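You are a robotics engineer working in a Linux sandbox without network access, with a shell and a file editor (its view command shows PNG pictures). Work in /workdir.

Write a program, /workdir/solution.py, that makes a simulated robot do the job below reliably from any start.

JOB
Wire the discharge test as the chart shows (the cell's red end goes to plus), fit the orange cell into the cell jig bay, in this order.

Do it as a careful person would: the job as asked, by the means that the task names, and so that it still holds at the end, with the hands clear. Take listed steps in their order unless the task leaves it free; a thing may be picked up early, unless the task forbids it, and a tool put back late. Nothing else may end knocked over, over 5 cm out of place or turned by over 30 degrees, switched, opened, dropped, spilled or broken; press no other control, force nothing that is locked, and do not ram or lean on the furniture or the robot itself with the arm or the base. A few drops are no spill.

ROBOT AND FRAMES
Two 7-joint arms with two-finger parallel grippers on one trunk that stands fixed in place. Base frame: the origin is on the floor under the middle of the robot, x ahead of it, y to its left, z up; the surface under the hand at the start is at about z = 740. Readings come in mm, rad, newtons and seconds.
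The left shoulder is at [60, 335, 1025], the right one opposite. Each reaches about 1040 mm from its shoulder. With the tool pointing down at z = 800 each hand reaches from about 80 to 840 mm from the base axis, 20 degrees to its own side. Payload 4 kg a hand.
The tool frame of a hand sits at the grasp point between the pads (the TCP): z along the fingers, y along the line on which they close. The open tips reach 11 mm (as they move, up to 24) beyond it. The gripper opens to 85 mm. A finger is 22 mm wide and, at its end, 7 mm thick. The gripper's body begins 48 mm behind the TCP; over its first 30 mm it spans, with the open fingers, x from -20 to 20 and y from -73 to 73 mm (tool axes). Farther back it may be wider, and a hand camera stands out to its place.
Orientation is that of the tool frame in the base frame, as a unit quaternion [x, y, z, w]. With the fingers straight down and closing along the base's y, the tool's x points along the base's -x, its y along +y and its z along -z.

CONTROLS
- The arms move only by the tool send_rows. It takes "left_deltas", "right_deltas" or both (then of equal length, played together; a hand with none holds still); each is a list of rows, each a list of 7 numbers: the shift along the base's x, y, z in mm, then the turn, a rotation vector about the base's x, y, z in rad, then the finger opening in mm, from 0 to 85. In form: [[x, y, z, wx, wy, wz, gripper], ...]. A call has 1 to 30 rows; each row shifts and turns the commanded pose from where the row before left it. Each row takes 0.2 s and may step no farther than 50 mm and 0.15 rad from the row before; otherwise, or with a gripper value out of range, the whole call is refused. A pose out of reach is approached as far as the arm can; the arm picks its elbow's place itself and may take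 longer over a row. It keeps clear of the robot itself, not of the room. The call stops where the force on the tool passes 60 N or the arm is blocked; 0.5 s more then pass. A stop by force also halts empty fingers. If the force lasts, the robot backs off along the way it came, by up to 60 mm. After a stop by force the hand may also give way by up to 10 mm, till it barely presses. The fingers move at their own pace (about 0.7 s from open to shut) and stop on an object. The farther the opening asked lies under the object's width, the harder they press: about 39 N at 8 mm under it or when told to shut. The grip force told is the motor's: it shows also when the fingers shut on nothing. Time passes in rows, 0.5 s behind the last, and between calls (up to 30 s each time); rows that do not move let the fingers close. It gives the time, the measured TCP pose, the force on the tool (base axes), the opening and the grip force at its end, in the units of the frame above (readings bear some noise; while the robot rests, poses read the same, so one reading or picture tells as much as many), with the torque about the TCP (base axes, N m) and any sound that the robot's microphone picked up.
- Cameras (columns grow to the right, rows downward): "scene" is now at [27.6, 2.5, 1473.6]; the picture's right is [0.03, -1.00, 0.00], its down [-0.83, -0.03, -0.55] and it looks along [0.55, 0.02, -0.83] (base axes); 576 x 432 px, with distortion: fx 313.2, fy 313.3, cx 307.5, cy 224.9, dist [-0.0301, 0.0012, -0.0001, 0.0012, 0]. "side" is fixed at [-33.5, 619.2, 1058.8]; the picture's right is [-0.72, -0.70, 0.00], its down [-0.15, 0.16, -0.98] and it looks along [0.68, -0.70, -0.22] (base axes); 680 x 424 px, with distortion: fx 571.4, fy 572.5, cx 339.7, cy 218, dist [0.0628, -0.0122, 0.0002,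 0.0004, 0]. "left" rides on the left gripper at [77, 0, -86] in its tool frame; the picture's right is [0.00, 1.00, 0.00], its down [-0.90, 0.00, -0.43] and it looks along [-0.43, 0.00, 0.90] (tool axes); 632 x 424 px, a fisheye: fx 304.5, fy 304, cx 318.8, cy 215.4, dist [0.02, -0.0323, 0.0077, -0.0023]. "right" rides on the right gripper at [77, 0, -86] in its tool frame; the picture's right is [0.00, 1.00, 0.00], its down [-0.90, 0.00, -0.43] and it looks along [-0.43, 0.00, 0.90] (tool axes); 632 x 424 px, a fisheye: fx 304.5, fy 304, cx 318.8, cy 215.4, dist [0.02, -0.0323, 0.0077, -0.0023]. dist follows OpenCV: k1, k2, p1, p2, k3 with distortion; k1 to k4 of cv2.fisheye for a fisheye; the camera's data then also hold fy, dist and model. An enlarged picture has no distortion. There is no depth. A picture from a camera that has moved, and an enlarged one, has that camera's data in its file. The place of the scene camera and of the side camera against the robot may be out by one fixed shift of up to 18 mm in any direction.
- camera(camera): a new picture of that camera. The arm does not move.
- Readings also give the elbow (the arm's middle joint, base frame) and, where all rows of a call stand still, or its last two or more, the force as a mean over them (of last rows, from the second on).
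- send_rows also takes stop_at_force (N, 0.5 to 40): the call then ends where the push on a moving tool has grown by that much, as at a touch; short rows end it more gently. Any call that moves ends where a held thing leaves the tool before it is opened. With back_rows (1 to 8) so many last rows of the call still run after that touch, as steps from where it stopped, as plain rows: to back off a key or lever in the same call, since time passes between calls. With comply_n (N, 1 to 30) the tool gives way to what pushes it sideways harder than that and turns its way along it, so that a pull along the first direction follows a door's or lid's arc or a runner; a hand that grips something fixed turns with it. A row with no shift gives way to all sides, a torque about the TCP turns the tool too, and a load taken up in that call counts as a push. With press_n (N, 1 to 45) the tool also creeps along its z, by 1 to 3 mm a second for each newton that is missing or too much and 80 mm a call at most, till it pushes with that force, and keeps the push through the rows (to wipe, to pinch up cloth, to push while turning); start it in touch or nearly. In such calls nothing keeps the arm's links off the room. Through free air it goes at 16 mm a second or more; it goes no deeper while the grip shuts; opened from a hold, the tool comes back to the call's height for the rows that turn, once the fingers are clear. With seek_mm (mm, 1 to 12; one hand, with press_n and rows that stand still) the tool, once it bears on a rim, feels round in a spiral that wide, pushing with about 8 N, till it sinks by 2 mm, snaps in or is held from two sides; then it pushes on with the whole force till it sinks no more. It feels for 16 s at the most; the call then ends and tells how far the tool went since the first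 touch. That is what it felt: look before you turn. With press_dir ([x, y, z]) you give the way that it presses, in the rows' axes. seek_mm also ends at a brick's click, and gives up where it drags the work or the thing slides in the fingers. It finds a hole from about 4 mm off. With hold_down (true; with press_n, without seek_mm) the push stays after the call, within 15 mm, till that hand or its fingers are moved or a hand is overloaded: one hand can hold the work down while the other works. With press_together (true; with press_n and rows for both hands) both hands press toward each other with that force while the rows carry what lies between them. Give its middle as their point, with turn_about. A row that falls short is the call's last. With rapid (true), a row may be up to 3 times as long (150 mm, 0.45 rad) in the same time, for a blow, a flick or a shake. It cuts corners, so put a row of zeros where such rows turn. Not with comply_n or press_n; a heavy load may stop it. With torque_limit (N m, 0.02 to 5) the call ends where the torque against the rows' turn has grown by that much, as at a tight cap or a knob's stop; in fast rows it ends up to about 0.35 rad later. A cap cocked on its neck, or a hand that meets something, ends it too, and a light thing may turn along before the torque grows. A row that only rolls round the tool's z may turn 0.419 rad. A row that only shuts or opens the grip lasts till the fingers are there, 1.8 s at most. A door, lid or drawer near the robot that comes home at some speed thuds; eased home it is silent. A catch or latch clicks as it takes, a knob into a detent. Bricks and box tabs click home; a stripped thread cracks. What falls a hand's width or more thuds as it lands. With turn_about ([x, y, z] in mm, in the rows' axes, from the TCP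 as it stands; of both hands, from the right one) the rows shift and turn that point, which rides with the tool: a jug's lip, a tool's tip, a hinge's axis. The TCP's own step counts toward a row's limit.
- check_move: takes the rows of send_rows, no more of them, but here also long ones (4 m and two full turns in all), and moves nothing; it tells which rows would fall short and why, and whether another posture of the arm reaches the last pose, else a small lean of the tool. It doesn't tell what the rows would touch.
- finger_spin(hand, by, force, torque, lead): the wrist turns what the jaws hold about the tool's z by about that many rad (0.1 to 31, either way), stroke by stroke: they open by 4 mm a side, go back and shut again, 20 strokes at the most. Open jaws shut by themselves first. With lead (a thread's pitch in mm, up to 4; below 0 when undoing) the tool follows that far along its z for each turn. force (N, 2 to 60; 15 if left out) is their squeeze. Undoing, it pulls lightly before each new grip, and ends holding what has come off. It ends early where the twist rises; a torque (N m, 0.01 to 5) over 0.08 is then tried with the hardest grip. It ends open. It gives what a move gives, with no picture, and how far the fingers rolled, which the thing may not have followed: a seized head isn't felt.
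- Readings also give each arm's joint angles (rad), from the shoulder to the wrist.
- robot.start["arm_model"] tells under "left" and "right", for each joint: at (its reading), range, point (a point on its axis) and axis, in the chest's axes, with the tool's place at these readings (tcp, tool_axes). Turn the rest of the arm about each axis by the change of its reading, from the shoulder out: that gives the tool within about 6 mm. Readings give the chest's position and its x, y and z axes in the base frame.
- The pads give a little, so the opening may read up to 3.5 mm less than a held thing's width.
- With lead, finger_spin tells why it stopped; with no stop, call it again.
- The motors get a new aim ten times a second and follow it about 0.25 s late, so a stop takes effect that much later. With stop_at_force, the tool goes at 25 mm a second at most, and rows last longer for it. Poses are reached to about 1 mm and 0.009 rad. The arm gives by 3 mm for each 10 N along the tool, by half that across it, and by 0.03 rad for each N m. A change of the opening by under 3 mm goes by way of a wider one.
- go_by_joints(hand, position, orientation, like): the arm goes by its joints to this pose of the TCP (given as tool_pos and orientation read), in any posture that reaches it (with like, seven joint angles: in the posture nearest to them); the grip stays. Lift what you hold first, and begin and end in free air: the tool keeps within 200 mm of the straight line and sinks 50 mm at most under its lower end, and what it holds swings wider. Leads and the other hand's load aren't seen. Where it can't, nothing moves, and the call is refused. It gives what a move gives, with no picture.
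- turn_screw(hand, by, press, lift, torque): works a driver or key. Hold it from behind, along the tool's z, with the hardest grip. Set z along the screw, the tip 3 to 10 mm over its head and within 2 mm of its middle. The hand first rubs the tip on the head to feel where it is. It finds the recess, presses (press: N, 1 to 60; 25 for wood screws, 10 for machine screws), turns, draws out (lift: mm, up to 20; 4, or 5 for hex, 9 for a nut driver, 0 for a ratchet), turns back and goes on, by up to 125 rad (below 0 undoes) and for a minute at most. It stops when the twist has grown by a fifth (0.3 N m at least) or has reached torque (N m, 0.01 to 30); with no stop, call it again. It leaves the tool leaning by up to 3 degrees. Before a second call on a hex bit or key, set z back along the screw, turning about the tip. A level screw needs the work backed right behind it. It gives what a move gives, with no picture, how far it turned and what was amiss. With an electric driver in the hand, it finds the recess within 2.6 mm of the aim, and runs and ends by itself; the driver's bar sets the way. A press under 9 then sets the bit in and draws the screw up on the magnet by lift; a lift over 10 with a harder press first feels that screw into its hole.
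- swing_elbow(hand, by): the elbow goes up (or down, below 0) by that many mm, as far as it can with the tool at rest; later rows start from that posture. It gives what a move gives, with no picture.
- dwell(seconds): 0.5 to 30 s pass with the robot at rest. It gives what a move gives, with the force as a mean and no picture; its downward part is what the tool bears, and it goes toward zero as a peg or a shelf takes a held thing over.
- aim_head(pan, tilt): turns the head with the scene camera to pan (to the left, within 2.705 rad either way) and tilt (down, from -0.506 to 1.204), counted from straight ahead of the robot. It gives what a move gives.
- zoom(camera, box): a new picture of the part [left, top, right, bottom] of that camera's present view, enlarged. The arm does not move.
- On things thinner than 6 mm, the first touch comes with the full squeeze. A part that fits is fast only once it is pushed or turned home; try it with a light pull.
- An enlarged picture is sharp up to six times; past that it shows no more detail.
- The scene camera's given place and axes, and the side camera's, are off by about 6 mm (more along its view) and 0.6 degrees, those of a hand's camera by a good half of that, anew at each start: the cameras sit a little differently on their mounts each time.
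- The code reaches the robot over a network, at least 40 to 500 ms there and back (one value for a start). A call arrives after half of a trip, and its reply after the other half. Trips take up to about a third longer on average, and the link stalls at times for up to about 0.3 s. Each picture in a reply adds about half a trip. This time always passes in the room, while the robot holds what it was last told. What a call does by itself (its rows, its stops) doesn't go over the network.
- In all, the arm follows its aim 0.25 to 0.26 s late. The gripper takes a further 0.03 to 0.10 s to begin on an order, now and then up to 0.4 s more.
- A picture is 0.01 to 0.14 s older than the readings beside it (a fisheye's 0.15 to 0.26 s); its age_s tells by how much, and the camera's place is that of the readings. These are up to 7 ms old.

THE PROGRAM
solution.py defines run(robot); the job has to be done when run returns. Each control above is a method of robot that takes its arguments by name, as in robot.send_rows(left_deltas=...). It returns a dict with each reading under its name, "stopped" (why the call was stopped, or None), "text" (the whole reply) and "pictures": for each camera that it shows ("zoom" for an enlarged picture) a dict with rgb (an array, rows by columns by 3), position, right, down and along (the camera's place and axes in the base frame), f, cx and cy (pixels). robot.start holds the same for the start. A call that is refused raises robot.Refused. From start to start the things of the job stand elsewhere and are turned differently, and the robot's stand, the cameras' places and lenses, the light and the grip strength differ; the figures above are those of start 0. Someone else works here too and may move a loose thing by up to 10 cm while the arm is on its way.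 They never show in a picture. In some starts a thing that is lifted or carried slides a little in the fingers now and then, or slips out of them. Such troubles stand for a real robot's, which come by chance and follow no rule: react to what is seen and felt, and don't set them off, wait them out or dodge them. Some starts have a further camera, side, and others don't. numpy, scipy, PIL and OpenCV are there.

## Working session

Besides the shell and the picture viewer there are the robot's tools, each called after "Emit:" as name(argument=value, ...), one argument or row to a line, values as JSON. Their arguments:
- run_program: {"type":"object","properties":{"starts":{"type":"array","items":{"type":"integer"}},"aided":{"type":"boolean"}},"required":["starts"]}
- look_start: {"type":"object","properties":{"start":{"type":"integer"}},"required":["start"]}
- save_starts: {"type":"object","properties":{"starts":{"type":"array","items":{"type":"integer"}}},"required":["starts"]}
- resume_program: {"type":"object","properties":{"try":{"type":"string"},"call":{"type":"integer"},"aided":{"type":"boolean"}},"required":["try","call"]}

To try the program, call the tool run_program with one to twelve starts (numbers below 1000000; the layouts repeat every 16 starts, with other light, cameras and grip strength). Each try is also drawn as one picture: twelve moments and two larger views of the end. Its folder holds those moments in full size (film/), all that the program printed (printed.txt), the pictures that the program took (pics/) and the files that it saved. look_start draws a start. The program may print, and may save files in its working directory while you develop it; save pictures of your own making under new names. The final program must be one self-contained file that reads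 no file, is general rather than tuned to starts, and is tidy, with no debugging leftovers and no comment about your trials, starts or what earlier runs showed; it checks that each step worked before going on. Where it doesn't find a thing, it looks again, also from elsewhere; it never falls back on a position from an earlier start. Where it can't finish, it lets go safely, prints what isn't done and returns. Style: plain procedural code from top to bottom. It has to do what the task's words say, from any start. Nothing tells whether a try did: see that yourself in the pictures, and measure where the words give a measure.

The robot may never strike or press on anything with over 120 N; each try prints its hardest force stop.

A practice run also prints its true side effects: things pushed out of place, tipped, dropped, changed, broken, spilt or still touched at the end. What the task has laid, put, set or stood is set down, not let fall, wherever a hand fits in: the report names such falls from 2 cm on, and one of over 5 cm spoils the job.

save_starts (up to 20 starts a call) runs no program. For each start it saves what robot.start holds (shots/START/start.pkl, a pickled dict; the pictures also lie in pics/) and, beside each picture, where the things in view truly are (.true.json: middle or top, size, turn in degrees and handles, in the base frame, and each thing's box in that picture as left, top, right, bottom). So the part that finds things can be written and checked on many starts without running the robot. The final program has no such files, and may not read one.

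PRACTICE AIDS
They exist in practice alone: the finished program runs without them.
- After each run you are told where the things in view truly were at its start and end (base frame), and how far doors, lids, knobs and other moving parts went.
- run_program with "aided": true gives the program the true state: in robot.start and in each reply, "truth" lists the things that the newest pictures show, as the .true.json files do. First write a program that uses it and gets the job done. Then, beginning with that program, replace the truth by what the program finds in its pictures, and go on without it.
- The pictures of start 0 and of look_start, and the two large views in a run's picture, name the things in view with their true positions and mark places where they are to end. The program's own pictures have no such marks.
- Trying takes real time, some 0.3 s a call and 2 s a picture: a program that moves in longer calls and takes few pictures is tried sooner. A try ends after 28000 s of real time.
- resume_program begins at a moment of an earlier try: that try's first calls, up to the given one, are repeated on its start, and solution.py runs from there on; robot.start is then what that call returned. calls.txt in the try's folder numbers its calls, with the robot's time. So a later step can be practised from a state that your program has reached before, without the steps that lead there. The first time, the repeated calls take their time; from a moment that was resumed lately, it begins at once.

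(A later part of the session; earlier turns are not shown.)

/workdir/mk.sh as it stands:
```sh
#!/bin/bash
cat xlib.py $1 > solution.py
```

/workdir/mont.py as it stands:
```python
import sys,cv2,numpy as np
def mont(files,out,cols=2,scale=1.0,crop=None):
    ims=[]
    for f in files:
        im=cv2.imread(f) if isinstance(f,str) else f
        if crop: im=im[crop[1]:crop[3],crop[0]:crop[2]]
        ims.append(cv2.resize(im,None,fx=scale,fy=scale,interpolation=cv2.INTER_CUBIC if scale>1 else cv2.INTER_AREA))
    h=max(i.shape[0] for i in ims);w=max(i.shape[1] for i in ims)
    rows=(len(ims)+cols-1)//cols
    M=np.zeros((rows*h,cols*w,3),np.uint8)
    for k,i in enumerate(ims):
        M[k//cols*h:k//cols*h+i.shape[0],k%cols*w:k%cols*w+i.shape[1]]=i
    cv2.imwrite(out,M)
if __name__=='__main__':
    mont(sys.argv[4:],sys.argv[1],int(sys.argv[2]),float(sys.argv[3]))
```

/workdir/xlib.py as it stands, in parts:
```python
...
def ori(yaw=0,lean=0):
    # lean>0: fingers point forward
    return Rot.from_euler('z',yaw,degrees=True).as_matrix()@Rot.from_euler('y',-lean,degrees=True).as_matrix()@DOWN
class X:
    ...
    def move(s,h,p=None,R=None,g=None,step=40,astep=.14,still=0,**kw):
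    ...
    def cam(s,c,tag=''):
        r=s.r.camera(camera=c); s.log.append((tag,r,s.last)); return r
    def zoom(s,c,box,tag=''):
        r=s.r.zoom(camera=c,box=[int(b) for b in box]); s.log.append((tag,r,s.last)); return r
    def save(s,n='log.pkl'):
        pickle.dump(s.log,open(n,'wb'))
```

```bash
cd /workdir; ls -R runs/002_start0 | head -80; cat runs/002_start0/calls.txt; head -c 3500 runs/002_start0/printed.txt | tail -c 1200; python3 -c "
from mont import mont
import glob
f=sorted(glob.glob('runs/002_start0/pics/*.png'));print(f)
"
```

```text
runs/002_start0:
calls.txt
film
film.png
log.pkl
pics
printed.txt
solution.py

runs/002_start0/film:
00_0s.png
01_0s.png
02_6s.png
03_6s.png
04_6s.png
05_6s.png
06_12s.png
07_12s.png
08_12s.png
09_12s.png
10_16s.png
11_16s.png

runs/002_start0/pics:
000_left.json
000_left.png
000_right.json
000_right.png
000_scene.json
000_scene.png
000_side.json
000_side.png
001_zoom.json
001_zoom.png
004_left.json
004_left.png
005_zoom.json
005_zoom.png
007_left.json
007_left.png
008_zoom.json
008_zoom.png
011_left.json
011_left.png
012_zoom.json
012_zoom.png
015_left.json
015_left.png
016_zoom.json
016_zoom.png
020_left.json
020_left.png
021_zoom.json
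021_zoom.png
023_left.json
023_left.png
024_zoom.json
024_zoom.png
026_left.json
026_left.png
027_zoom.json
027_zoom.png
028_side.json
028_side.png
1 0.1 s zoom
2 1.5 s send_rows
3 3.6 s send_rows
4 3.6 s camera
5 3.7 s zoom
6 4.7 s send_rows
7 4.8 s camera
8 4.8 s zoom
9 6.4 s send_rows
10 6.5 s camera
11 6.6 s zoom
12 7.8 s send_rows
13 9.3 s send_rows
14 9.3 s camera
15 9.4 s zoom
16 11.4 s send_rows
17 12.4 s send_rows
18 12.4 s camera
19 12.5 s zoom
20 13.8 s send_rows
21 13.9 s camera
22 14.0 s zoom
23 16.0 s send_rows
24 16.0 s camera
25 16.1 s zoom
26 16.2 s camera
tilt': 90, 'foot_top_z': [740.0, 752.0]}, {'name': 'orange cell', 'centre': [540.0, 271.0, 754.0], 'size': [21.0, 21.0, 70.0], 'yaw': -109.0, 'tilt': 90, 'foot_top_z': [742.0, 767.0]}]
3.02 times; it has an f, cx and cy of its own
{'position': array([  27.6,    2.5, 1473.6]), 'right': array([ 0.0299, -0.9996,  0.    ]), 'down': array([-0.834 , -0.025 , -0.5512]), 'along': array([ 0.5509,  0.0165, -0.8344]), 'f': 944.8, 'cx': 234.9, 'cy': 368.8, 'age_s': 0.023} (435, 576, 3) dict_keys(['stopped', 'text', '3.02 times; it has an f, cx and cy of its own', 'truth', 'pictures'])
move right [ 450. -330. 1050.] -> [447.2, -330.5, 1048.2] F [-0.3, -0.4, 0.0] g 85.3 0.0 None [] t 1.5
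clock: 1.5
left_tool_pos: [413.8, 200.5, 1075.8]
left_orientation: [0.0, 1.0, 0.0, 0.0]
left_ft_force: [1.1, -0.6, -0.3]
left_wrist_torque: [0.01, 0.02, 0.02]
left_grip_width: 85.4
left_finger_force: 0.0
left_joint angles: [0.049, 0.18, -0.361, 1.576, 0.065, 1.398, 2.724]
left_elbow: [133.4, 331.4, 1440.2]
right_tool_pos: [447.2, -330.5, 1048.2]
right_orientation: [0.0, 1.0, 0.002, 0.001]
right_ft_force: [-0.3, -0.4, 0.0]
right_wrist_torque: [0.02, 0.0, 0.02]
right_grip_width: 85.3
right_finger_force: 0.0
right_['runs/002_start0/pics/000_left.png', 'runs/002_start0/pics/000_right.png', 'runs/002_start0/pics/000_scene.png', 'runs/002_start0/pics/000_side.png', 'runs/002_start0/pics/001_zoom.png', 'runs/002_start0/pics/004_left.png', 'runs/002_start0/pics/005_zoom.png', 'runs/002_start0/pics/007_left.png', 'runs/002_start0/pics/008_zoom.png', 'runs/002_start0/pics/011_left.png', 'runs/002_start0/pics/012_zoom.png', 'runs/002_start0/pics/015_left.png', 'runs/002_start0/pics/016_zoom.png', 'runs/002_start0/pics/020_left.png', 'runs/002_start0/pics/021_zoom.png', 'runs/002_start0/pics/023_left.png', 'runs/002_start0/pics/024_zoom.png', 'runs/002_start0/pics/026_left.png', 'runs/002_start0/pics/027_zoom.png', 'runs/002_start0/pics/028_side.png']
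```

```bash
cd /workdir; P=runs/002_start0/pics; python3 mont.py v/a.png 3 1 $P/004_left.png $P/007_left.png $P/011_left.png $P/005_zoom.png $P/008_zoom.png $P/012_zoom.png;  python3 mont.py v/b.png 4 0.8 $P/015_left.png $P/020_left.png $P/023_left.png $P/026_left.png $P/016_zoom.png $P/021_zoom.png $P/024_zoom.png $P/027_zoom.png
```

```text
(no output)
```

View /workdir/v/a.png

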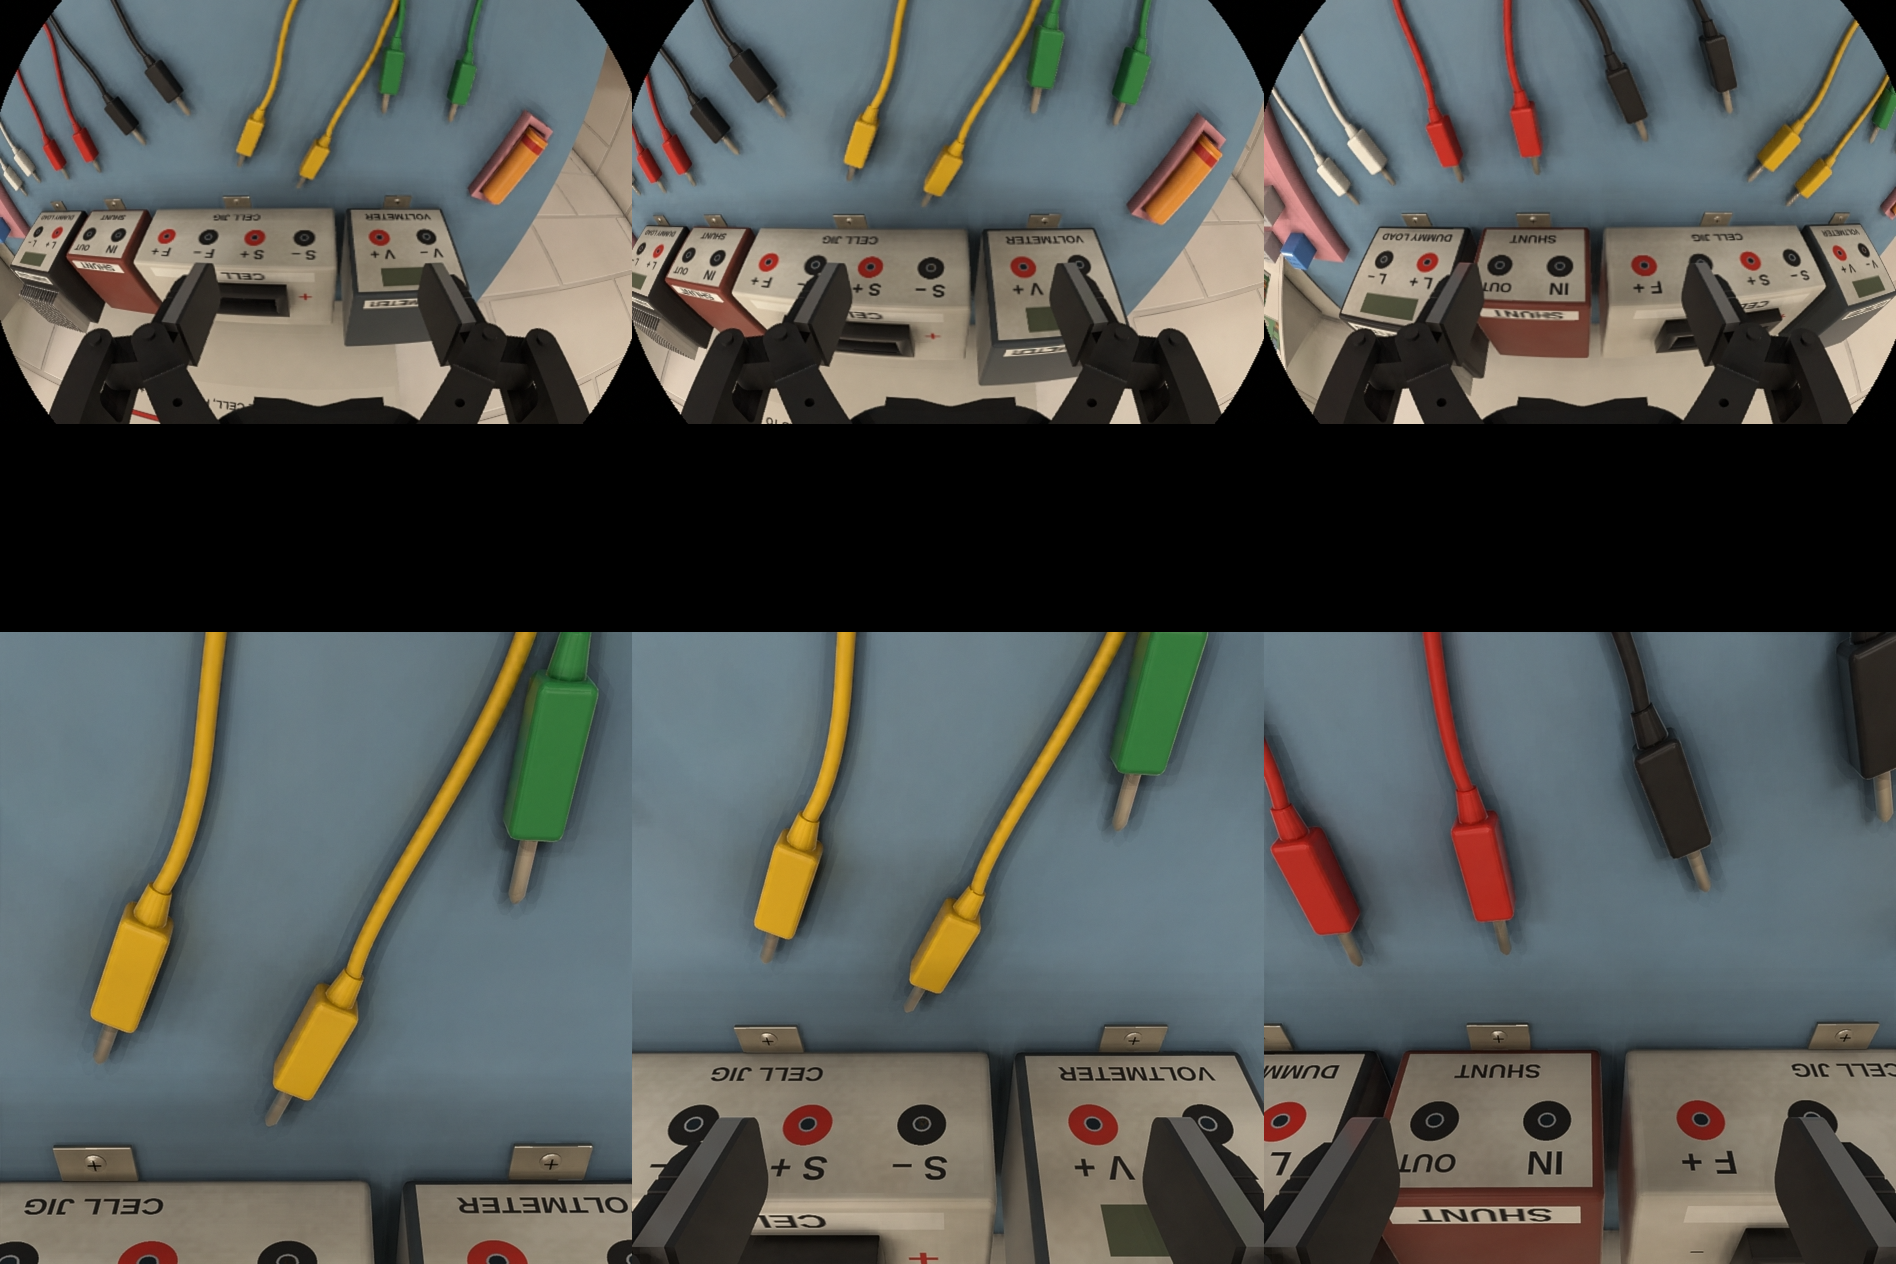

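View /workdir/v/b.png

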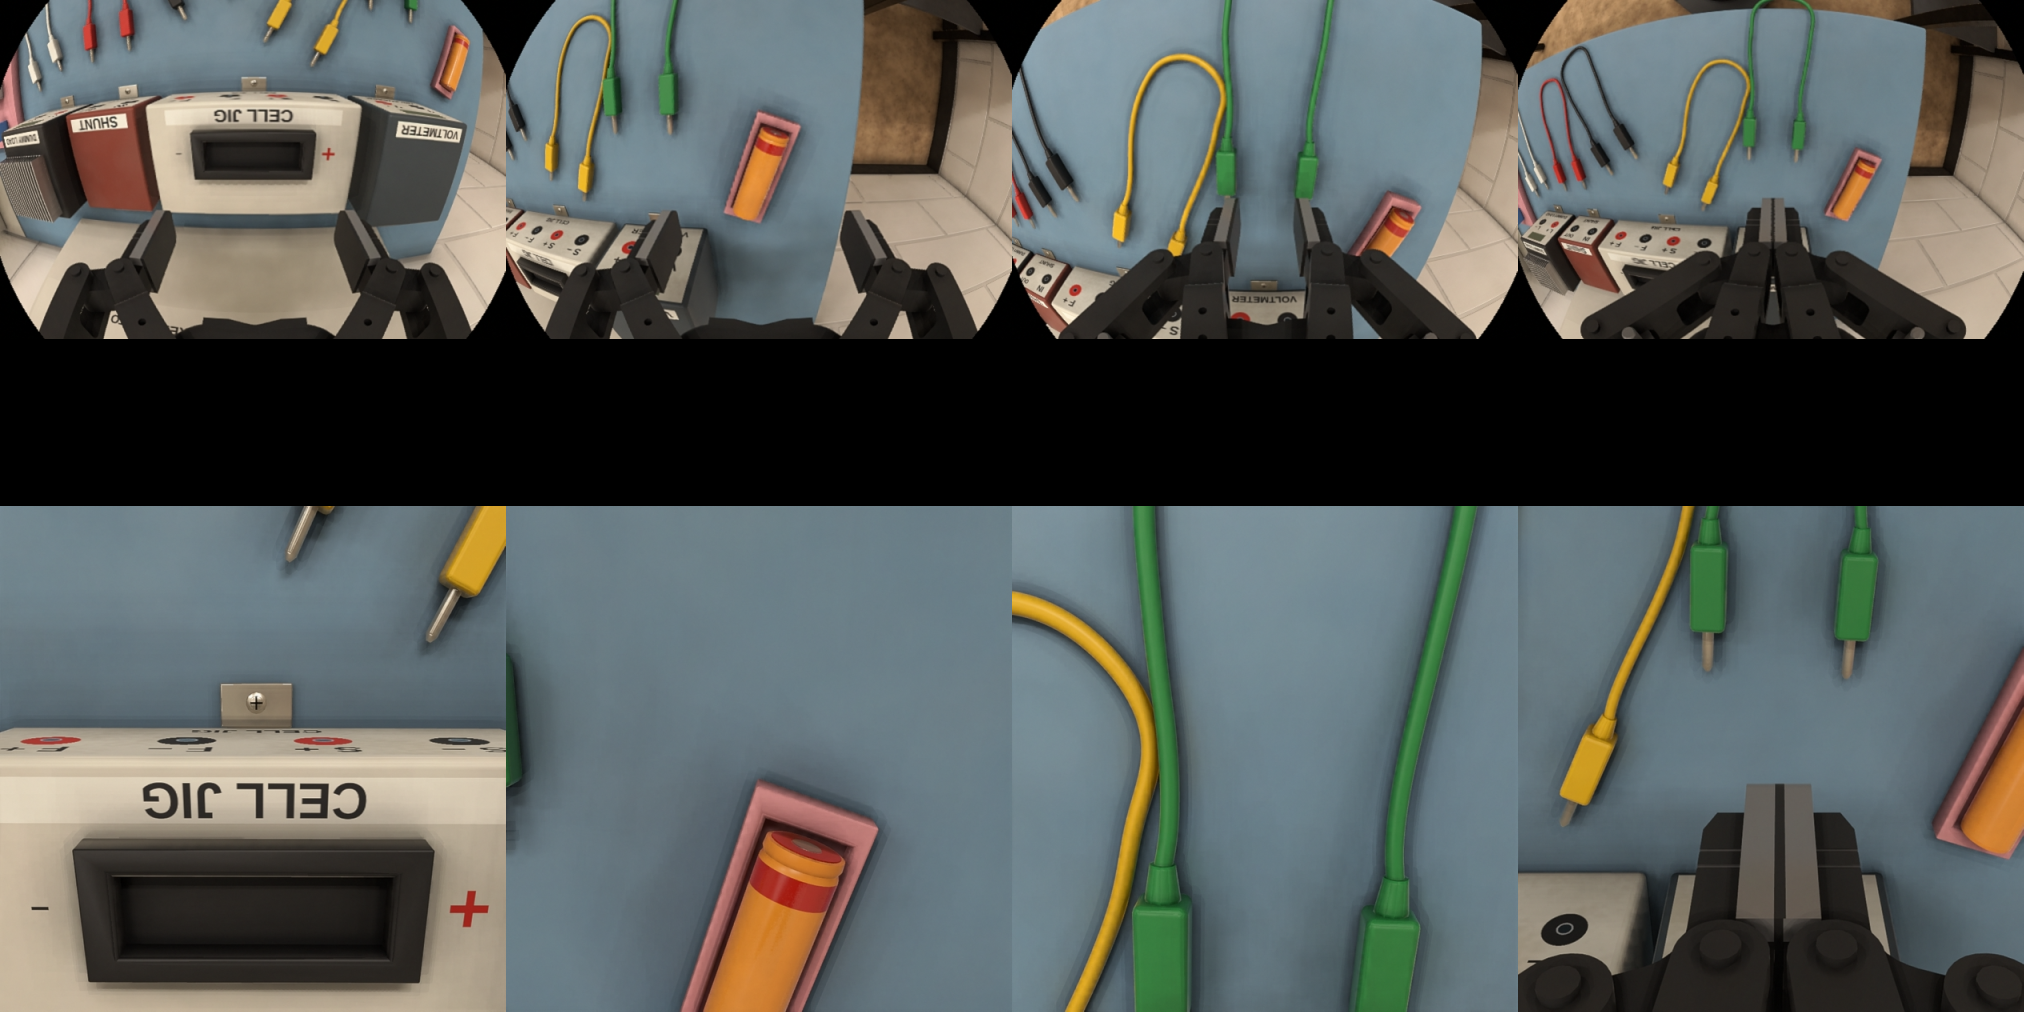

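```bash
cd /workdir; cat > e2.py <<'E'
def run(robot):
    x=X(robot)
    x.move('right',[450,-380,1050])
    x.move('left',[480,110,880],ori(0,20))
    for i in range(4):
        x.move('left')
    views=[([500,110,880],0,30),([500,-30,880],0,30),([500,-140,880],0,30),([520,-100,850],25,35),([520,120,850],-25,35),([560,40,950],0,0),([560,-100,950],0,0),([650,38,900],0,0),([650,38,900],30,0),([650,38,900],-30,-10)]
    for p,yaw,lean in views:
        if p[0]>550: x.move('left',[x.p['left'][0],x.p['left'][1],max(x.p['left'][2],p[2])])
        x.move('left',p,ori(yaw,lean),still=3)
        x.move('left')
        x.cam('left','v')
        r=x.zoom('left',[166,60,466,360],'z')
        print({k:v for k,v in r['pictures']['zoom'].items() if k!='rgb'}, r['pictures']['zoom']['rgb'].shape)
    for b in ([0,0,632,424],[100,50,532,374],[0,100,200,300],[280,180,340,240],[200,200,420,260]):
        r=x.zoom('left',b,'zz')
        print(b,{k:v for k,v in r['pictures']['zoom'].items() if k in('f','cx','cy','along')}, r['pictures']['zoom']['rgb'].shape)
    x.save()
E
./mk.sh e2.py
```

```text
(no output)
```

Emit:
run_program(
  starts=[0],
  aided=true,
)

```text
start 0: the program ran to its end; ended at 42 s after 56 calls; force stops 0; side effects: none; picture: runs/003_start0/film.png
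truly, at the start (base frame, mm): green jumper lead middle [392.0, 186.0, 743.0]; green plug middle [487.0, 205.0, 746.0], turned -94.0 degrees; green plug middle [484.0, 155.0, 746.0], turned -93.0 degrees; yellow jumper lead middle [456.0, 118.0, 743.0]; yellow plug middle [553.0, 103.0, 746.0], turned -116.0 degrees; yellow plug middle [531.0, 58.0, 746.0], turned -116.0 degrees; black jumper lead middle [409.0, -54.0, 743.0]; black plug middle [483.0, 9.0, 746.0], turned -65.0 degrees; black plug middle [504.0, -37.0, 746.0], turned -65.0 degrees; red jumper lead middle [435.0, -124.0, 743.0]; red plug middle [526.0, -91.0, 746.0], turned -85.0 degrees; red plug middle [530.0, -141.0, 746.0], turned -85.0 degrees; white jumper lead middle [452.0, -256.0, 743.0]; white plug middle [531.0, -200.0, 746.0], turned -69.0 degrees; white plug middle [549.0, -247.0, 746.0], turned -69.0 degrees; orange cell middle [540.0, 271.0, 754.0], turned -109.0 degrees
truly, at the end (base frame, mm): green jumper lead middle [392.0, 186.0, 743.0]; green plug middle [487.0, 205.0, 746.0], turned -94.0 degrees; green plug middle [484.0, 155.0, 746.0], turned -93.0 degrees; yellow jumper lead middle [456.0, 118.0, 743.0]; yellow plug middle [553.0, 103.0, 746.0], turned -116.0 degrees; yellow plug middle [531.0, 58.0, 746.0], turned -116.0 degrees; black jumper lead middle [409.0, -54.0, 743.0]; black plug middle [483.0, 9.0, 746.0], turned -65.0 degrees; black plug middle [504.0, -37.0, 746.0], turned -65.0 degrees; red jumper lead middle [435.0, -124.0, 743.0]; red plug middle [526.0, -91.0, 746.0], turned -85.0 degrees; red plug middle [530.0, -141.0, 746.0], turned -85.0 degrees; white jumper lead middle [452.0, -256.0, 743.0]; white plug middle [531.0, -200.0, 746.0], turned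 -69.0 degrees; white plug middle [549.0, -247.0, 746.0], turned -69.0 degrees; orange cell middle [540.0, 271.0, 754.0], turned -109.0 degrees
 [] t 29.7
{'position': array([ 484. ,  -99.9, 1036.5]), 'right': array([-2.e-04,  1.e+00,  0.e+00]), 'down': array([9.035e-01, 2.000e-04, 4.287e-01]), 'along': array([ 4.287e-01,  1.000e-04, -9.035e-01]), 'f': 532.0, 'cx': 323.1, 'cy': 329.6, 'age_s': 0.243} (632, 632, 3)
move left [ 560. -100.  950.] -> [561.4, -99.7, 949.9] F [0.5, -0.5, -0.6] g 85.4 0.0 None [] t 30.6
move left [650.  38. 900.] -> [650.1, 37.1, 901.9] F [0.2, -0.2, -0.4] g 85.4 0.0 None [] t 32.8
move left [650.  38. 900.] -> [650.2, 37.2, 901.9] F [0.7, -0.1, 0.7] g 85.4 0.0 None [] t 33.5
{'position': array([572.4,  37.3, 988.7]), 'right': array([3.e-04, 1.e+00, 5.e-04]), 'down': array([ 9.035e-01, -5.000e-04,  4.286e-01]), 'along': array([ 4.286e-01,  3.000e-04, -9.035e-01]), 'f': 532.0, 'cx': 323.1, 'cy': 329.6, 'age_s': 0.236} (632, 632, 3)
move left [650.  38. 900.] -> [650.2, 37.2, 902.0] F [0.1, 0.0, 0.5] g 85.4 0.0 None [] t 34.4
move left [650.  38. 900.] -> [650.9, 37.8, 899.6] F [-0.2, 0.5, 0.3] g 85.4 0.1 None [] t 36.4
move left [650.  38. 900.] -> [650.9, 37.8, 899.7] F [0.3, 1.7, -0.5] g 85.4 0.1 None [] t 37.1
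{'position': array([ 5.839e+02, -7.000e-01,  9.863e+02]), 'right': array([-5.018e-01,  8.650e-01,  7.000e-04]), 'down': array([0.7816, 0.453 , 0.4288]), 'along': array([ 0.3706,  0.2157, -0.9034]), 'f': 532.0, 'cx': 323.1, 'cy': 329.6, 'age_s': 0.228} (632, 632, 3)
move left [650.  38. 900.] -> [650.9, 37.8, 899.6] F [1.4, 0.1, 0.2] g 85.4 0.1 None [] t 38.1
move left [650.  38. 900.] -> [650.0, 38.1, 900.3] F [0.5, -0.5, 0.3] g 85.4 0.2 None [] t 40.8
move left [650.  38. 900.] -> [650.0, 38.1, 900.4] F [-0.4, -0.2, 0.2] g 85.4 0.0 None [] t 41.6
{'position': array([596.6,  68. , 998.5]), 'right': array([0.4971, 0.8677, 0.0041]), 'down': array([ 0.835 , -0.4796,  0.27  ]), 'along': array([ 0.2361, -0.1308, -0.9629]), 'f': 532.0, 'cx': 323.1, 'cy': 329.6, 'age_s': 0.253} (632, 632, 3)
[0, 0, 632, 424] {'along': array([ 0.2361, -0.1308, -0.9629]), 'f': 147.3, 'cx': 315.8, 'cy': 315.8} (632, 632, 3)
[100, 50, 532, 374] {'along': array([ 0.2361, -0.1308, -0.9629]), 'f': 318.9, 'cx': 322.2, 'cy': 322.4} (632, 632, 3)
[0, 100, 200, 300] {'along': array([ 0.2361, -0.1308, -0.9629]), 'f': 238.6, 'cx': 511.7, 'cy': 511.7} (632, 632, 3)
[280, 180, 340, 240] {'along': array([ 0.2361, -0.1307, -0.9629]), 'f': 2357.6, 'cx': 384.8, 'cy': 358.5} (632, 632, 3)
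[200, 200, 420, 260] {'along': array([ 0.2361, -0.1307, -0.9629]), 'f': 831.1, 'cx': 343.3, 'cy': 273.3} (632, 632, 3)
```

```bash
cd /workdir; D=$(ls -d runs/* | tail -1); cut -c1-200 $D/printed.txt | sed 's/array//g'; python3 mont.py v/a.png 4 0.75 $(ls $D/pics/*zoom.png | head -12)
```

```text
move right [ 450. -380. 1050.] -> [449.8, -381.5, 1050.7] F [0.3, -0.3, -0.1] g 85.3 0.0 None [] t 1.8
move left [480. 110. 880.] -> [477.5, 110.5, 878.3] F [-0.3, 0.1, -0.9] g 85.4 0.0 None [] t 3.5
move left [480. 110. 880.] -> [477.4, 110.3, 878.6] F [0.3, -0.4, -0.4] g 85.4 0.0 None [] t 4.3
move left [480. 110. 880.] -> [477.4, 110.2, 878.6] F [0.0, -0.9, 0.0] g 85.4 0.1 None [] t 5.0
move left [480. 110. 880.] -> [477.4, 110.2, 878.6] F [1.4, 0.2, -0.3] g 85.4 0.0 None [] t 5.8
move left [480. 110. 880.] -> [477.4, 110.2, 878.6] F [0.3, 0.3, -0.8] g 85.4 0.0 None [] t 6.6
move left [500. 110. 880.] -> [496.5, 109.2, 879.1] F [0.1, 0.2, 1.1] g 85.4 0.1 None [] t 8.2
move left [500. 110. 880.] -> [496.6, 109.2, 879.1] F [0.1, -0.7, 0.5] g 85.4 0.0 None [] t 8.9
{'position': ([386.5, 108.6, 915.4]), 'right': ([-0.0038,  1.    ,  0.0024]), 'down': ([5.663e-01, 1.000e-04, 8.242e-01]), 'along': ([ 0.8242,  0.0045, -0.5662]), 'f': 532.0, 'cx':
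move left [500. -30. 880.] -> [497.7, -29.4, 878.8] F [-0.3, 0.8, -0.5] g 85.4 0.0 None [] t 11.0
move left [500. -30. 880.] -> [497.7, -29.3, 879.0] F [-0.3, -0.1, 0.6] g 85.4 0.1 None [] t 11.8
{'position': ([387.4, -29.9, 915.3]), 'right': ([-0.0033,  1.    ,  0.002 ]), 'down': ([5.659e-01, 3.000e-04, 8.244e-01]), 'along': ([ 0.8244,  0.0039, -0.5659]), 'f': 532.0, 'cx':
move left [ 500. -140.  880.] -> [499.5, -138.3, 879.7] F [-0.1, -0.3, -0.1] g 85.4 0.1 None [] t 13.7
move left [ 500. -140.  880.] -> [499.5, -138.2, 879.8] F [0.2, 0.3, 0.3] g 85.4 0.0 None [] t 14.5
{'position': ([ 389. , -138.5,  916.4]), 'right': ([-0.0014,  1.    , -0.    ]), 'down': ([5.652e-01, 8.000e-04, 8.250e-01]), 'along': ([ 0.825 ,  0.0011, -0.5652]), 'f': 532.0, 'c
move left [ 520. -100.  850.] -> [521.0, -101.3, 850.3] F [-0.9, -0.7, 0.4] g 85.4 0.1 None [] t 16.6
move left [ 520. -100.  850.] -> [521.0, -101.3, 850.4] F [-0.3, 0.2, 0.2] g 85.4 0.0 None [] t 17.3
{'position': ([ 418.2, -148.5,  877. ]), 'right': ([-0.4189,  0.9081,  0.0022]), 'down': ([0.448 , 0.2045, 0.8703]), 'along': ([ 0.7898,  0.3656, -0.4925]), 'f': 532.0, 'cx': 323.1
move left [520. 120. 850.] -> [521.2, 120.6, 852.0] F [-0.3, 0.9, -0.5] g 85.4 0.1 None [] t 20.5
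move left [520. 120. 850.] -> [521.3, 120.6, 852.1] F [-0.1, 0.4, 0.1] g 85.4 0.1 None [] t 21.2
{'position': ([418.6, 167.7, 879.4]), 'right': ([0.4192, 0.9079, 0.003 ]), 'down': ([ 0.449 , -0.2102,  0.8684]), 'along': ([ 0.7891, -0.3627, -0.4958]), 'f': 532.0, 'cx': 323.1, '
move left [520. 120. 950.] -> [522.0, 119.4, 949.2] F [-0.1, -1.3, -0.6] g 85.4 0.0 None [] t 22.7
move left [560.  40. 950.] -> [560.1, 40.5, 949.6] F [-0.7, 0.4, -0.1] g 85.4 0.1 None [] t 25.3
move left [560.  40. 950.] -> [560.1, 40.5, 949.8] F [0.2, -0.8, 0.7] g 85.4 0.2 None [] t 26.1
{'position': ([ 482.5,   40.4, 1036.6]), 'right': ([1.e-04, 1.e+00, 1.e-04]), 'down': ([ 9.036e-01, -2.000e-04,  4.283e-01]), 'along': ([ 0.4283,  0.    , -0.9036]), 'f': 532.0, 'c
move left [560.  40. 950.] -> [560.1, 40.5, 949.8] F [0.9, -0.7, 0.1] g 85.4 0.0 None [] t 27.0
move left [ 560. -100.  950.] -> [561.3, -99.8, 950.0] F [-0.6, -0.4, 0.0] g 85.4 0.0 None [] t 28.9
move left [ 560. -100.  950.] -> [561.3, -99.6, 949.8] F [-0.3, -1.2, -0.2] g 85.4 0.0 None [] t 29.7
{'position': ([ 484. ,  -99.9, 1036.5]), 'right': ([-2.e-04,  1.e+00,  0.e+00]), 'down': ([9.035e-01, 2.000e-04, 4.287e-01]), 'along': ([ 4.287e-01,  1.000e-04, -9.035e-01]), 'f': 
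move left [ 560. -100.  950.] -> [561.4, -99.7, 949.9] F [0.5, -0.5, -0.6] g 85.4 0.0 None [] t 30.6
move left [650.  38. 900.] -> [650.1, 37.1, 901.9] F [0.2, -0.2, -0.4] g 85.4 0.0 None [] t 32.8
move left [650.  38. 900.] -> [650.2, 37.2, 901.9] F [0.7, -0.1, 0.7] g 85.4 0.0 None [] t 33.5
{'position': ([572.4,  37.3, 988.7]), 'right': ([3.e-04, 1.e+00, 5.e-04]), 'down': ([ 9.035e-01, -5.000e-04,  4.286e-01]), 'along': ([ 4.286e-01,  3.000e-04, -9.035e-01]), 'f': 532
move left [650.  38. 900.] -> [650.2, 37.2, 902.0] F [0.1, 0.0, 0.5] g 85.4 0.0 None [] t 34.4
move left [650.  38. 900.] -> [650.9, 37.8, 899.6] F [-0.2, 0.5, 0.3] g 85.4 0.1 None [] t 36.4
move left [650.  38. 900.] -> [650.9, 37.8, 899.7] F [0.3, 1.7, -0.5] g 85.4 0.1 None [] t 37.1
{'position': ([ 5.839e+02, -7.000e-01,  9.863e+02]), 'right': ([-5.018e-01,  8.650e-01,  7.000e-04]), 'down': ([0.7816, 0.453 , 0.4288]), 'along': ([ 0.3706,  0.2157, -0.9034]), 'f
move left [650.  38. 900.] -> [650.9, 37.8, 899.6] F [1.4, 0.1, 0.2] g 85.4 0.1 None [] t 38.1
move left [650.  38. 900.] -> [650.0, 38.1, 900.3] F [0.5, -0.5, 0.3] g 85.4 0.2 None [] t 40.8
move left [650.  38. 900.] -> [650.0, 38.1, 900.4] F [-0.4, -0.2, 0.2] g 85.4 0.0 None [] t 41.6
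{'position': ([596.6,  68. , 998.5]), 'right': ([0.4971, 0.8677, 0.0041]), 'down': ([ 0.835 , -0.4796,  0.27  ]), 'along': ([ 0.2361, -0.1308, -0.9629]), 'f': 532.0, 'cx': 323.1, '
[0, 0, 632, 424] {'along': ([ 0.2361, -0.1308, -0.9629]), 'f': 147.3, 'cx': 315.8, 'cy': 315.8} (632, 632, 3)
[100, 50, 532, 374] {'along': ([ 0.2361, -0.1308, -0.9629]), 'f': 318.9, 'cx': 322.2, 'cy': 322.4} (632, 632, 3)
[0, 100, 200, 300] {'along': ([ 0.2361, -0.1308, -0.9629]), 'f': 238.6, 'cx': 511.7, 'cy': 511.7} (632, 632, 3)
[280, 180, 340, 240] {'along': ([ 0.2361, -0.1307, -0.9629]), 'f': 2357.6, 'cx': 384.8, 'cy': 358.5} (632, 632, 3)
[200, 200, 420, 260] {'along': ([ 0.2361, -0.1307, -0.9629]), 'f': 831.1, 'cx': 343.3, 'cy': 273.3} (632, 632, 3)
```

View /workdir/v/a.png

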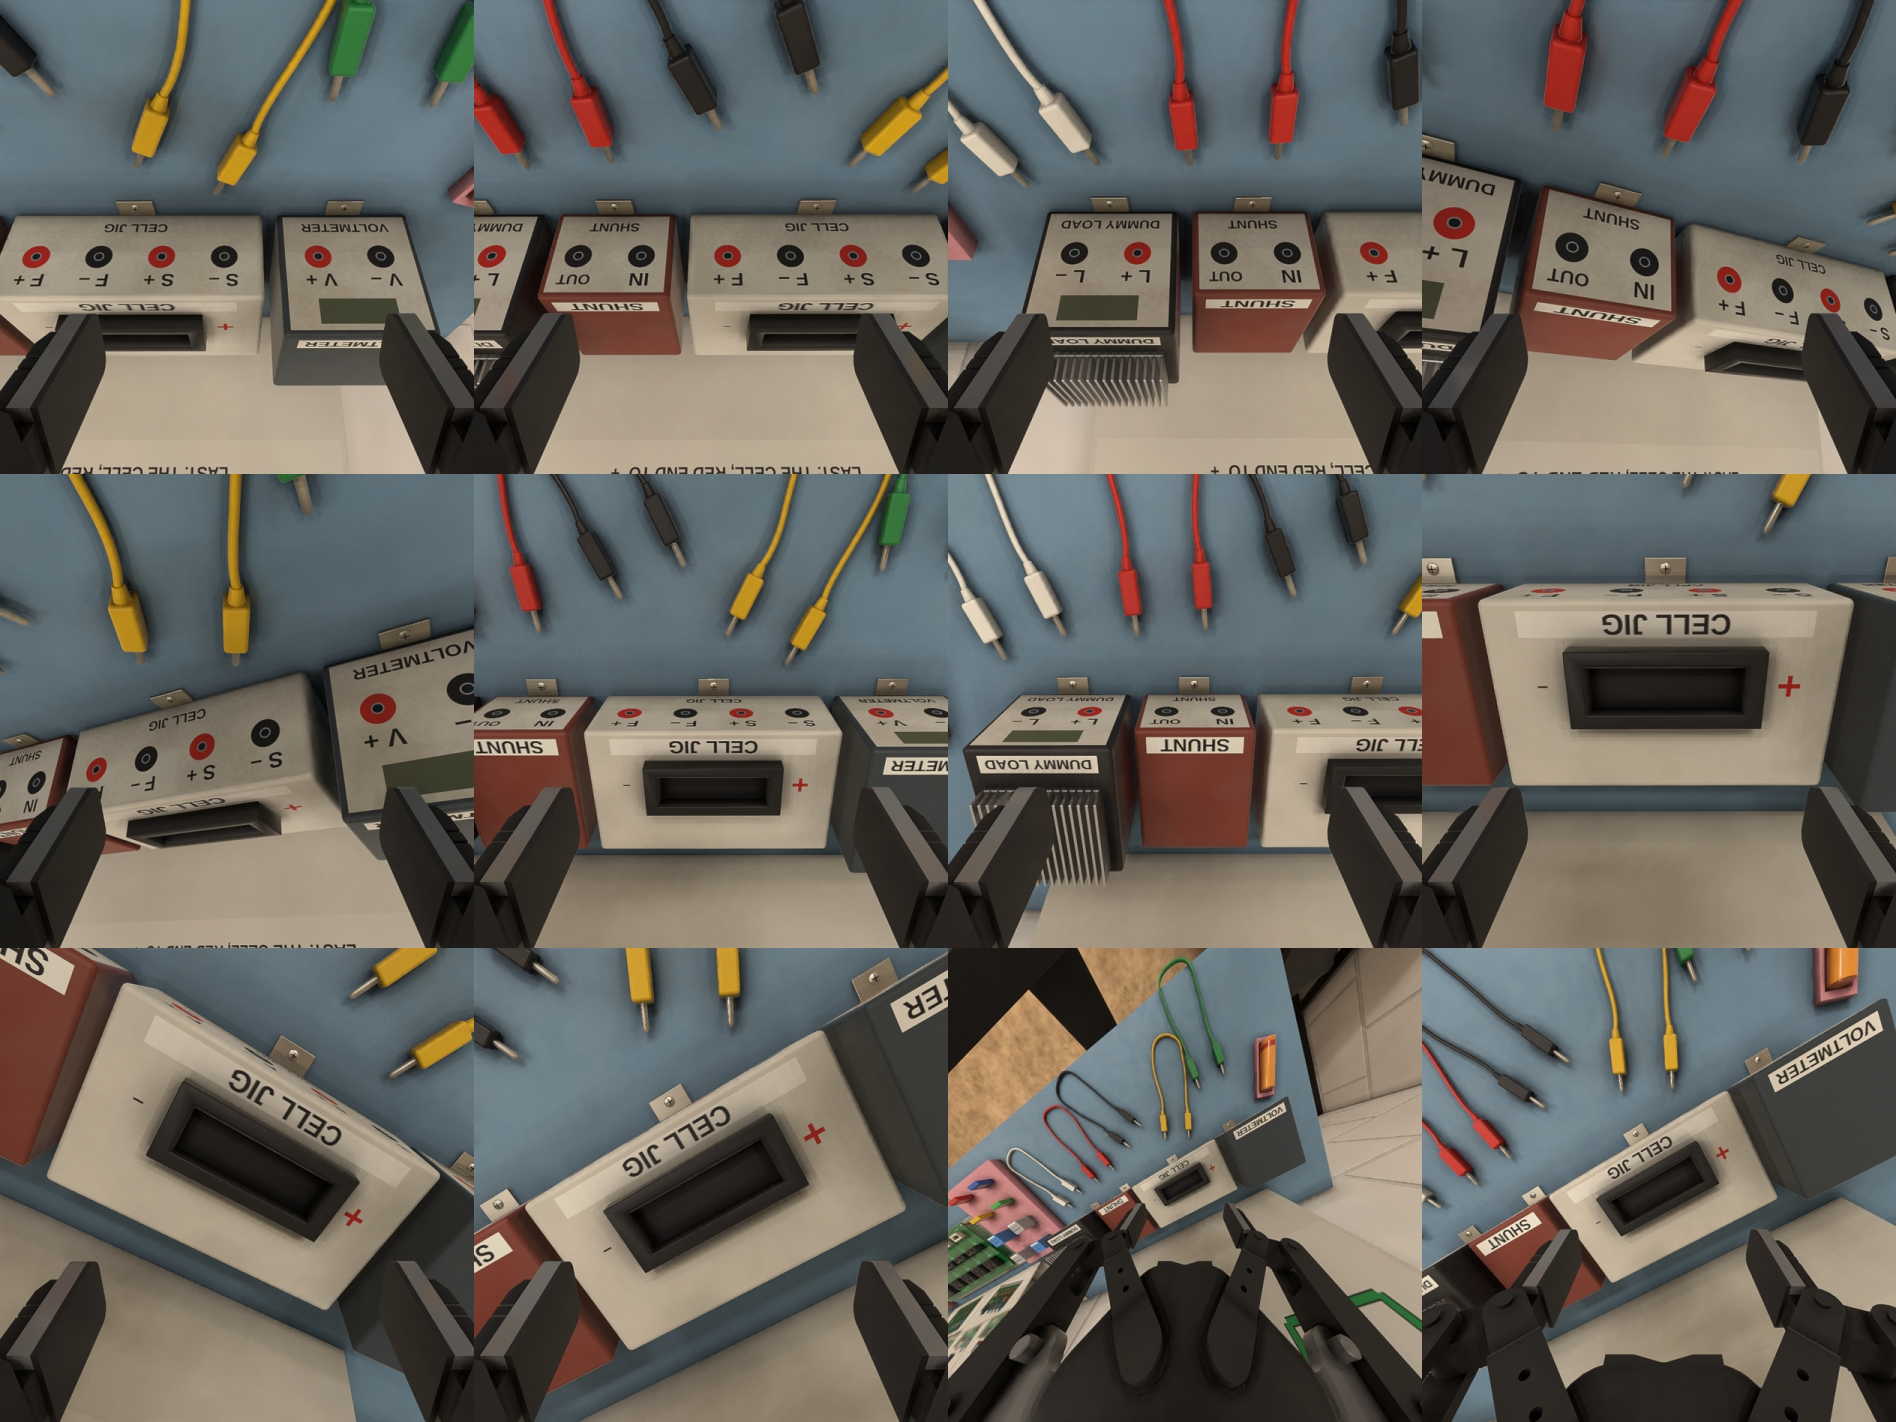

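```bash
cd /workdir; cat > geo1.py <<'E'
import pickle,numpy as np,cv2
from scipy.optimize import least_squares
from scipy.spatial.transform import Rotation as Rot
np.set_printoptions(precision=2,suppress=True,linewidth=150)
L=pickle.load(open('runs/003_start0/log.pkl','rb'))
Z=[(r['pictures']['zoom'],last) for t,r,last in L if t=='z']
def axes(p): return np.array([p['right'],p['down'],p['along']]).T
def proj(p,X,d=np.zeros(6)):
    A=axes(p); c=p['position']+A@d[:3]; A=A@Rot.from_rotvec(d[3:]).as_matrix()
    q=(np.atleast_2d(X)-c)@A
    return np.c_[p['cx']+p['f']*q[:,0]/q[:,2],p['cy']+p['f']*q[:,1]/q[:,2]]
def ray(p,u):
    return axes(p)@np.array([(u[0]-p['cx'])/p['f'],(u[1]-p['cy'])/p['f'],1])
if __name__=='__main__':
  obs=[]
  for k,(p,_) in enumerate(Z[:7]):
    im=p['rgb'].astype(float); g=im[...,1]
    bg=cv2.morphologyEx(g,cv2.MORPH_CLOSE,np.ones((51,51)))
    m=(g<0.55*bg).astype(np.uint8)
    cs,_=cv2.findContours(m,cv2.RETR_EXTERNAL,cv2.CHAIN_APPROX_NONE)
    for c in cs:
        if len(c)<25: continue
        e=cv2.fitEllipse(c); a=cv2.contourArea(c)
        if a>100 and abs(a/(np.pi/4*e[1][0]*e[1][1])-1)<0.03:
            r=ray(p,e[0]); X=p['position']+r*(770-p['position'][2])/r[2]
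            if abs(X[0]-600)<15: print(k,np.array(e[0]),np.array(e[1]),X); obs.append((k,np.array(e[0]),X))
  ys=[]
  for k,u,X in obs:
    if not any(abs(X[1]-y)<12 for y in ys): ys.append(X[1])
  ys=np.array(sorted(ys)[::-1]);print(ys)
  def res(v):
    P=v[6:].reshape(-1,3)
    return np.concatenate([proj(Z[k][0],P[np.argmin(abs(ys-X[1]))],v[:6])[0]-u for k,u,X in obs]+[v[:3]/30,v[3:6]/0.06])
  s=least_squares(res,np.r_[np.zeros(6),np.c_[ys*0+600,ys,ys*0+770].ravel()])
  print(s.x[:3],np.degrees(s.x[3:6]));print(s.x[6:].reshape(-1,3));print(s.fun.reshape(-1,2).T)
  print(np.sqrt(np.diag(np.linalg.inv(s.jac.T@s.jac)))[:9]*0.3)
E
python3 geo1.py
```

```text
0 [215.04 341.98] [27.94 35.09] [609.09  55.85 770.  ]
0 [131.46 342.08] [27.14 36.64] [609.18  14.17 770.  ]
0 [ 47.9  342.13] [25.85 37.97] [609.23 -27.45 770.  ]
0 [507.24 341.66] [27.45 36.42] [608.77 201.86 770.  ]
0 [423.7  341.73] [28.28 35.2 ] [608.85 160.06 770.  ]
0 [298.42 341.84] [28.83 34.76] [608.95  97.47 770.  ]
1 [421.42 340.89] [28.22 35.55] [608.99  20.13 770.  ]
1 [337.66 340.94] [28.45 34.77] [609.05 -21.61 770.  ]
1 [ 23.37 341.3 ] [25.81 38.94] [ 609.41 -178.    770.  ]
1 [588.8  340.64] [26.26 38.18] [608.75 103.61 770.  ]
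1 [505.21 340.78] [27.22 36.28] [608.89  61.92 770.  ]
2 [567.3 337. ] [26.33 37.53] [609.03 -16.84 770.  ]
2 [252.32 337.21] [28.51 35.12] [ 609.44 -173.4   770.  ]
2 [168.15 337.26] [27.79 36.3 ] [ 609.54 -215.27  770.  ]
3 [601.   411.91] [18.37 33.35] [610.27 112.95 770.  ]
3 [544.04 400.28] [20.6  34.51] [610.4   70.62 770.  ]
3 [480.38 387.11] [23.87 35.83] [610.37  28.01 770.  ]
3 [409.24 372.52] [27.24 37.08] [610.46 -14.31 770.  ]
3 [ 42.44 297.19] [41.55 54.46] [ 610.7  -173.15  770.  ]
4 [ 48.44 411.02] [18.25 33.37] [611.14 -91.54 770.  ]
4 [128.1  393.87] [21.76 34.92] [611.09 -33.49 770.  ]
4 [194.51 379.39] [25.01 36.49] [610.87   9.15 770.  ]
4 [269.02 363.23] [28.68 37.96] [610.73  51.59 770.  ]
4 [353.44 344.95] [33.17 40.47] [610.62  94.01 770.  ]
4 [503.55 312.47] [38.89 47.53] [610.47 157.66 770.  ]
4 [623.05 285.65] [11.47 16.23] [609.69 199.9  770.  ]
5 [355.93 318.46] [11.41 30.8 ] [602.1   58.43 770.  ]
5 [281.45 318.49] [11.43 31.32] [602.11  17.53 770.  ]
5 [206.9  318.66] [11.35 30.88] [602.21 -23.42 770.  ]
5 [104.76 318.79] [11.08 33.02] [602.28 -79.53 770.  ]
5 [ 30.21 318.88] [10.46 34.99] [ 602.33 -120.48  770.  ]
5 [616.63 317.95] [10.63 33.24] [601.81 201.53 770.  ]
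5 [542.39 318.14] [10.9  33.04] [601.92 160.79 770.  ]
5 [430.42 318.24] [11.61 31.23] [601.97  99.32 770.  ]
6 [188.44 316.42] [11.04 31.67] [ 602.47 -173.67  770.  ]
6 [113.56 316.52] [10.78 32.93] [ 602.54 -214.71  770.  ]
6 [616.92 315.55] [10.14 32.03] [601.9   61.02 770.  ]
6 [543.23 315.91] [11.23 33.  ] [602.13  20.7  770.  ]
6 [468.13 315.94] [11.35 31.17] [602.15 -20.43 770.  ]
[ 201.86  160.06  112.95   97.47   70.62   55.85   28.01   14.17  -14.31  -27.45  -79.53  -91.54 -120.48 -178.   -215.27]
[-1.1   1.25 -0.76] [0.11 0.13 0.03]
[[  599.73   197.84   776.72]
 [  599.65   157.67   777.03]
 [-1056.48 -2167.67  1705.26]
 [  599.48    97.58   777.15]
 [ 1052.14   576.29   523.65]
 [  599.74    57.52   776.96]
 [  356.84  -206.56   913.07]
 [  599.75    17.61   777.03]
 [  599.7    -22.46   777.16]
 [  599.84   -22.38   776.98]
 [ 2165.15 -1641.33 -2727.19]
 [   -9.13   739.68  1124.93]
 [ 1962.54 -1945.46 -2272.92]
 [  600.19  -172.41   776.95]
 [  600.05  -212.46   777.17]]
[[ 0.01 -0.07 -0.37  0.29  0.45  0.35  0.1   0.21 -0.21 -0.23 -0.4  -0.37  0.14  0.1   0.   -0.    0.    0.01  0.02  0.    0.17  0.05 -0.02 -0.17
  -0.24 -0.12 -0.13 -0.02 -0.    0.   -0.   -0.04 -0.16  0.05  0.05 -0.11  0.55 -0.07  0.37 -0.04 -0.03  0.04]
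 [-0.02  0.08  0.08 -0.3   0.12  0.1   0.02  0.    0.12  0.09 -0.05 -0.11 -0.18 -0.03 -0.   -0.   -0.    0.15 -0.05  0.   -0.21 -0.06 -0.16 -0.04
  -0.07  0.18 -0.01  0.08  0.09 -0.    0.    0.13  0.08 -0.14  0.17  0.01  0.14 -0.13 -0.12  0.04  0.03  0.01]]
[0.32 0.51 0.21 0.   0.   0.   0.27 0.26 0.32]/workdir/geo1.py:36: RuntimeWarning: invalid value encountered in sqrt
  print(np.sqrt(np.diag(np.linalg.inv(s.jac.T@s.jac)))[:9]*0.3)
```

```bash
cd /workdir; cat > geo2.py <<'E'
from geo1 import *
d=np.r_[-1.1,1.25,-0.76,np.radians([.11,.13,.03])]
def ortho(p,c,z,half=(50,50),s=8):
    xs=c[0]+half[0]-np.arange(2*half[0]*s)/s; ys=c[1]+half[1]-np.arange(2*half[1]*s)/s
    Y,X=np.meshgrid(ys,xs); P=np.stack([X,Y,X*0+z],-1).reshape(-1,3)
    u=proj(p,P,d).reshape(X.shape+(2,)).astype(np.float32)
    im=cv2.remap(p['rgb'],u[...,0],u[...,1],cv2.INTER_CUBIC)[...,::-1].copy()
    for i in range(0,im.shape[0],10*s):
        for j in range(0,im.shape[1],10*s): cv2.circle(im,(j,i),1,(255,0,255),-1)
    return im
from mont import mont
mont([ortho(Z[6][0],(526,-91),746,(40,30)),ortho(Z[6][0],(526,-91),752,(40,30)),ortho(Z[7][0],(640,38),810,(40,60)),ortho(Z[8][0],(640,38),810,(40,60))],'v/a.png',2)
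E
python3 geo2.py
```

```text
(no output)
```

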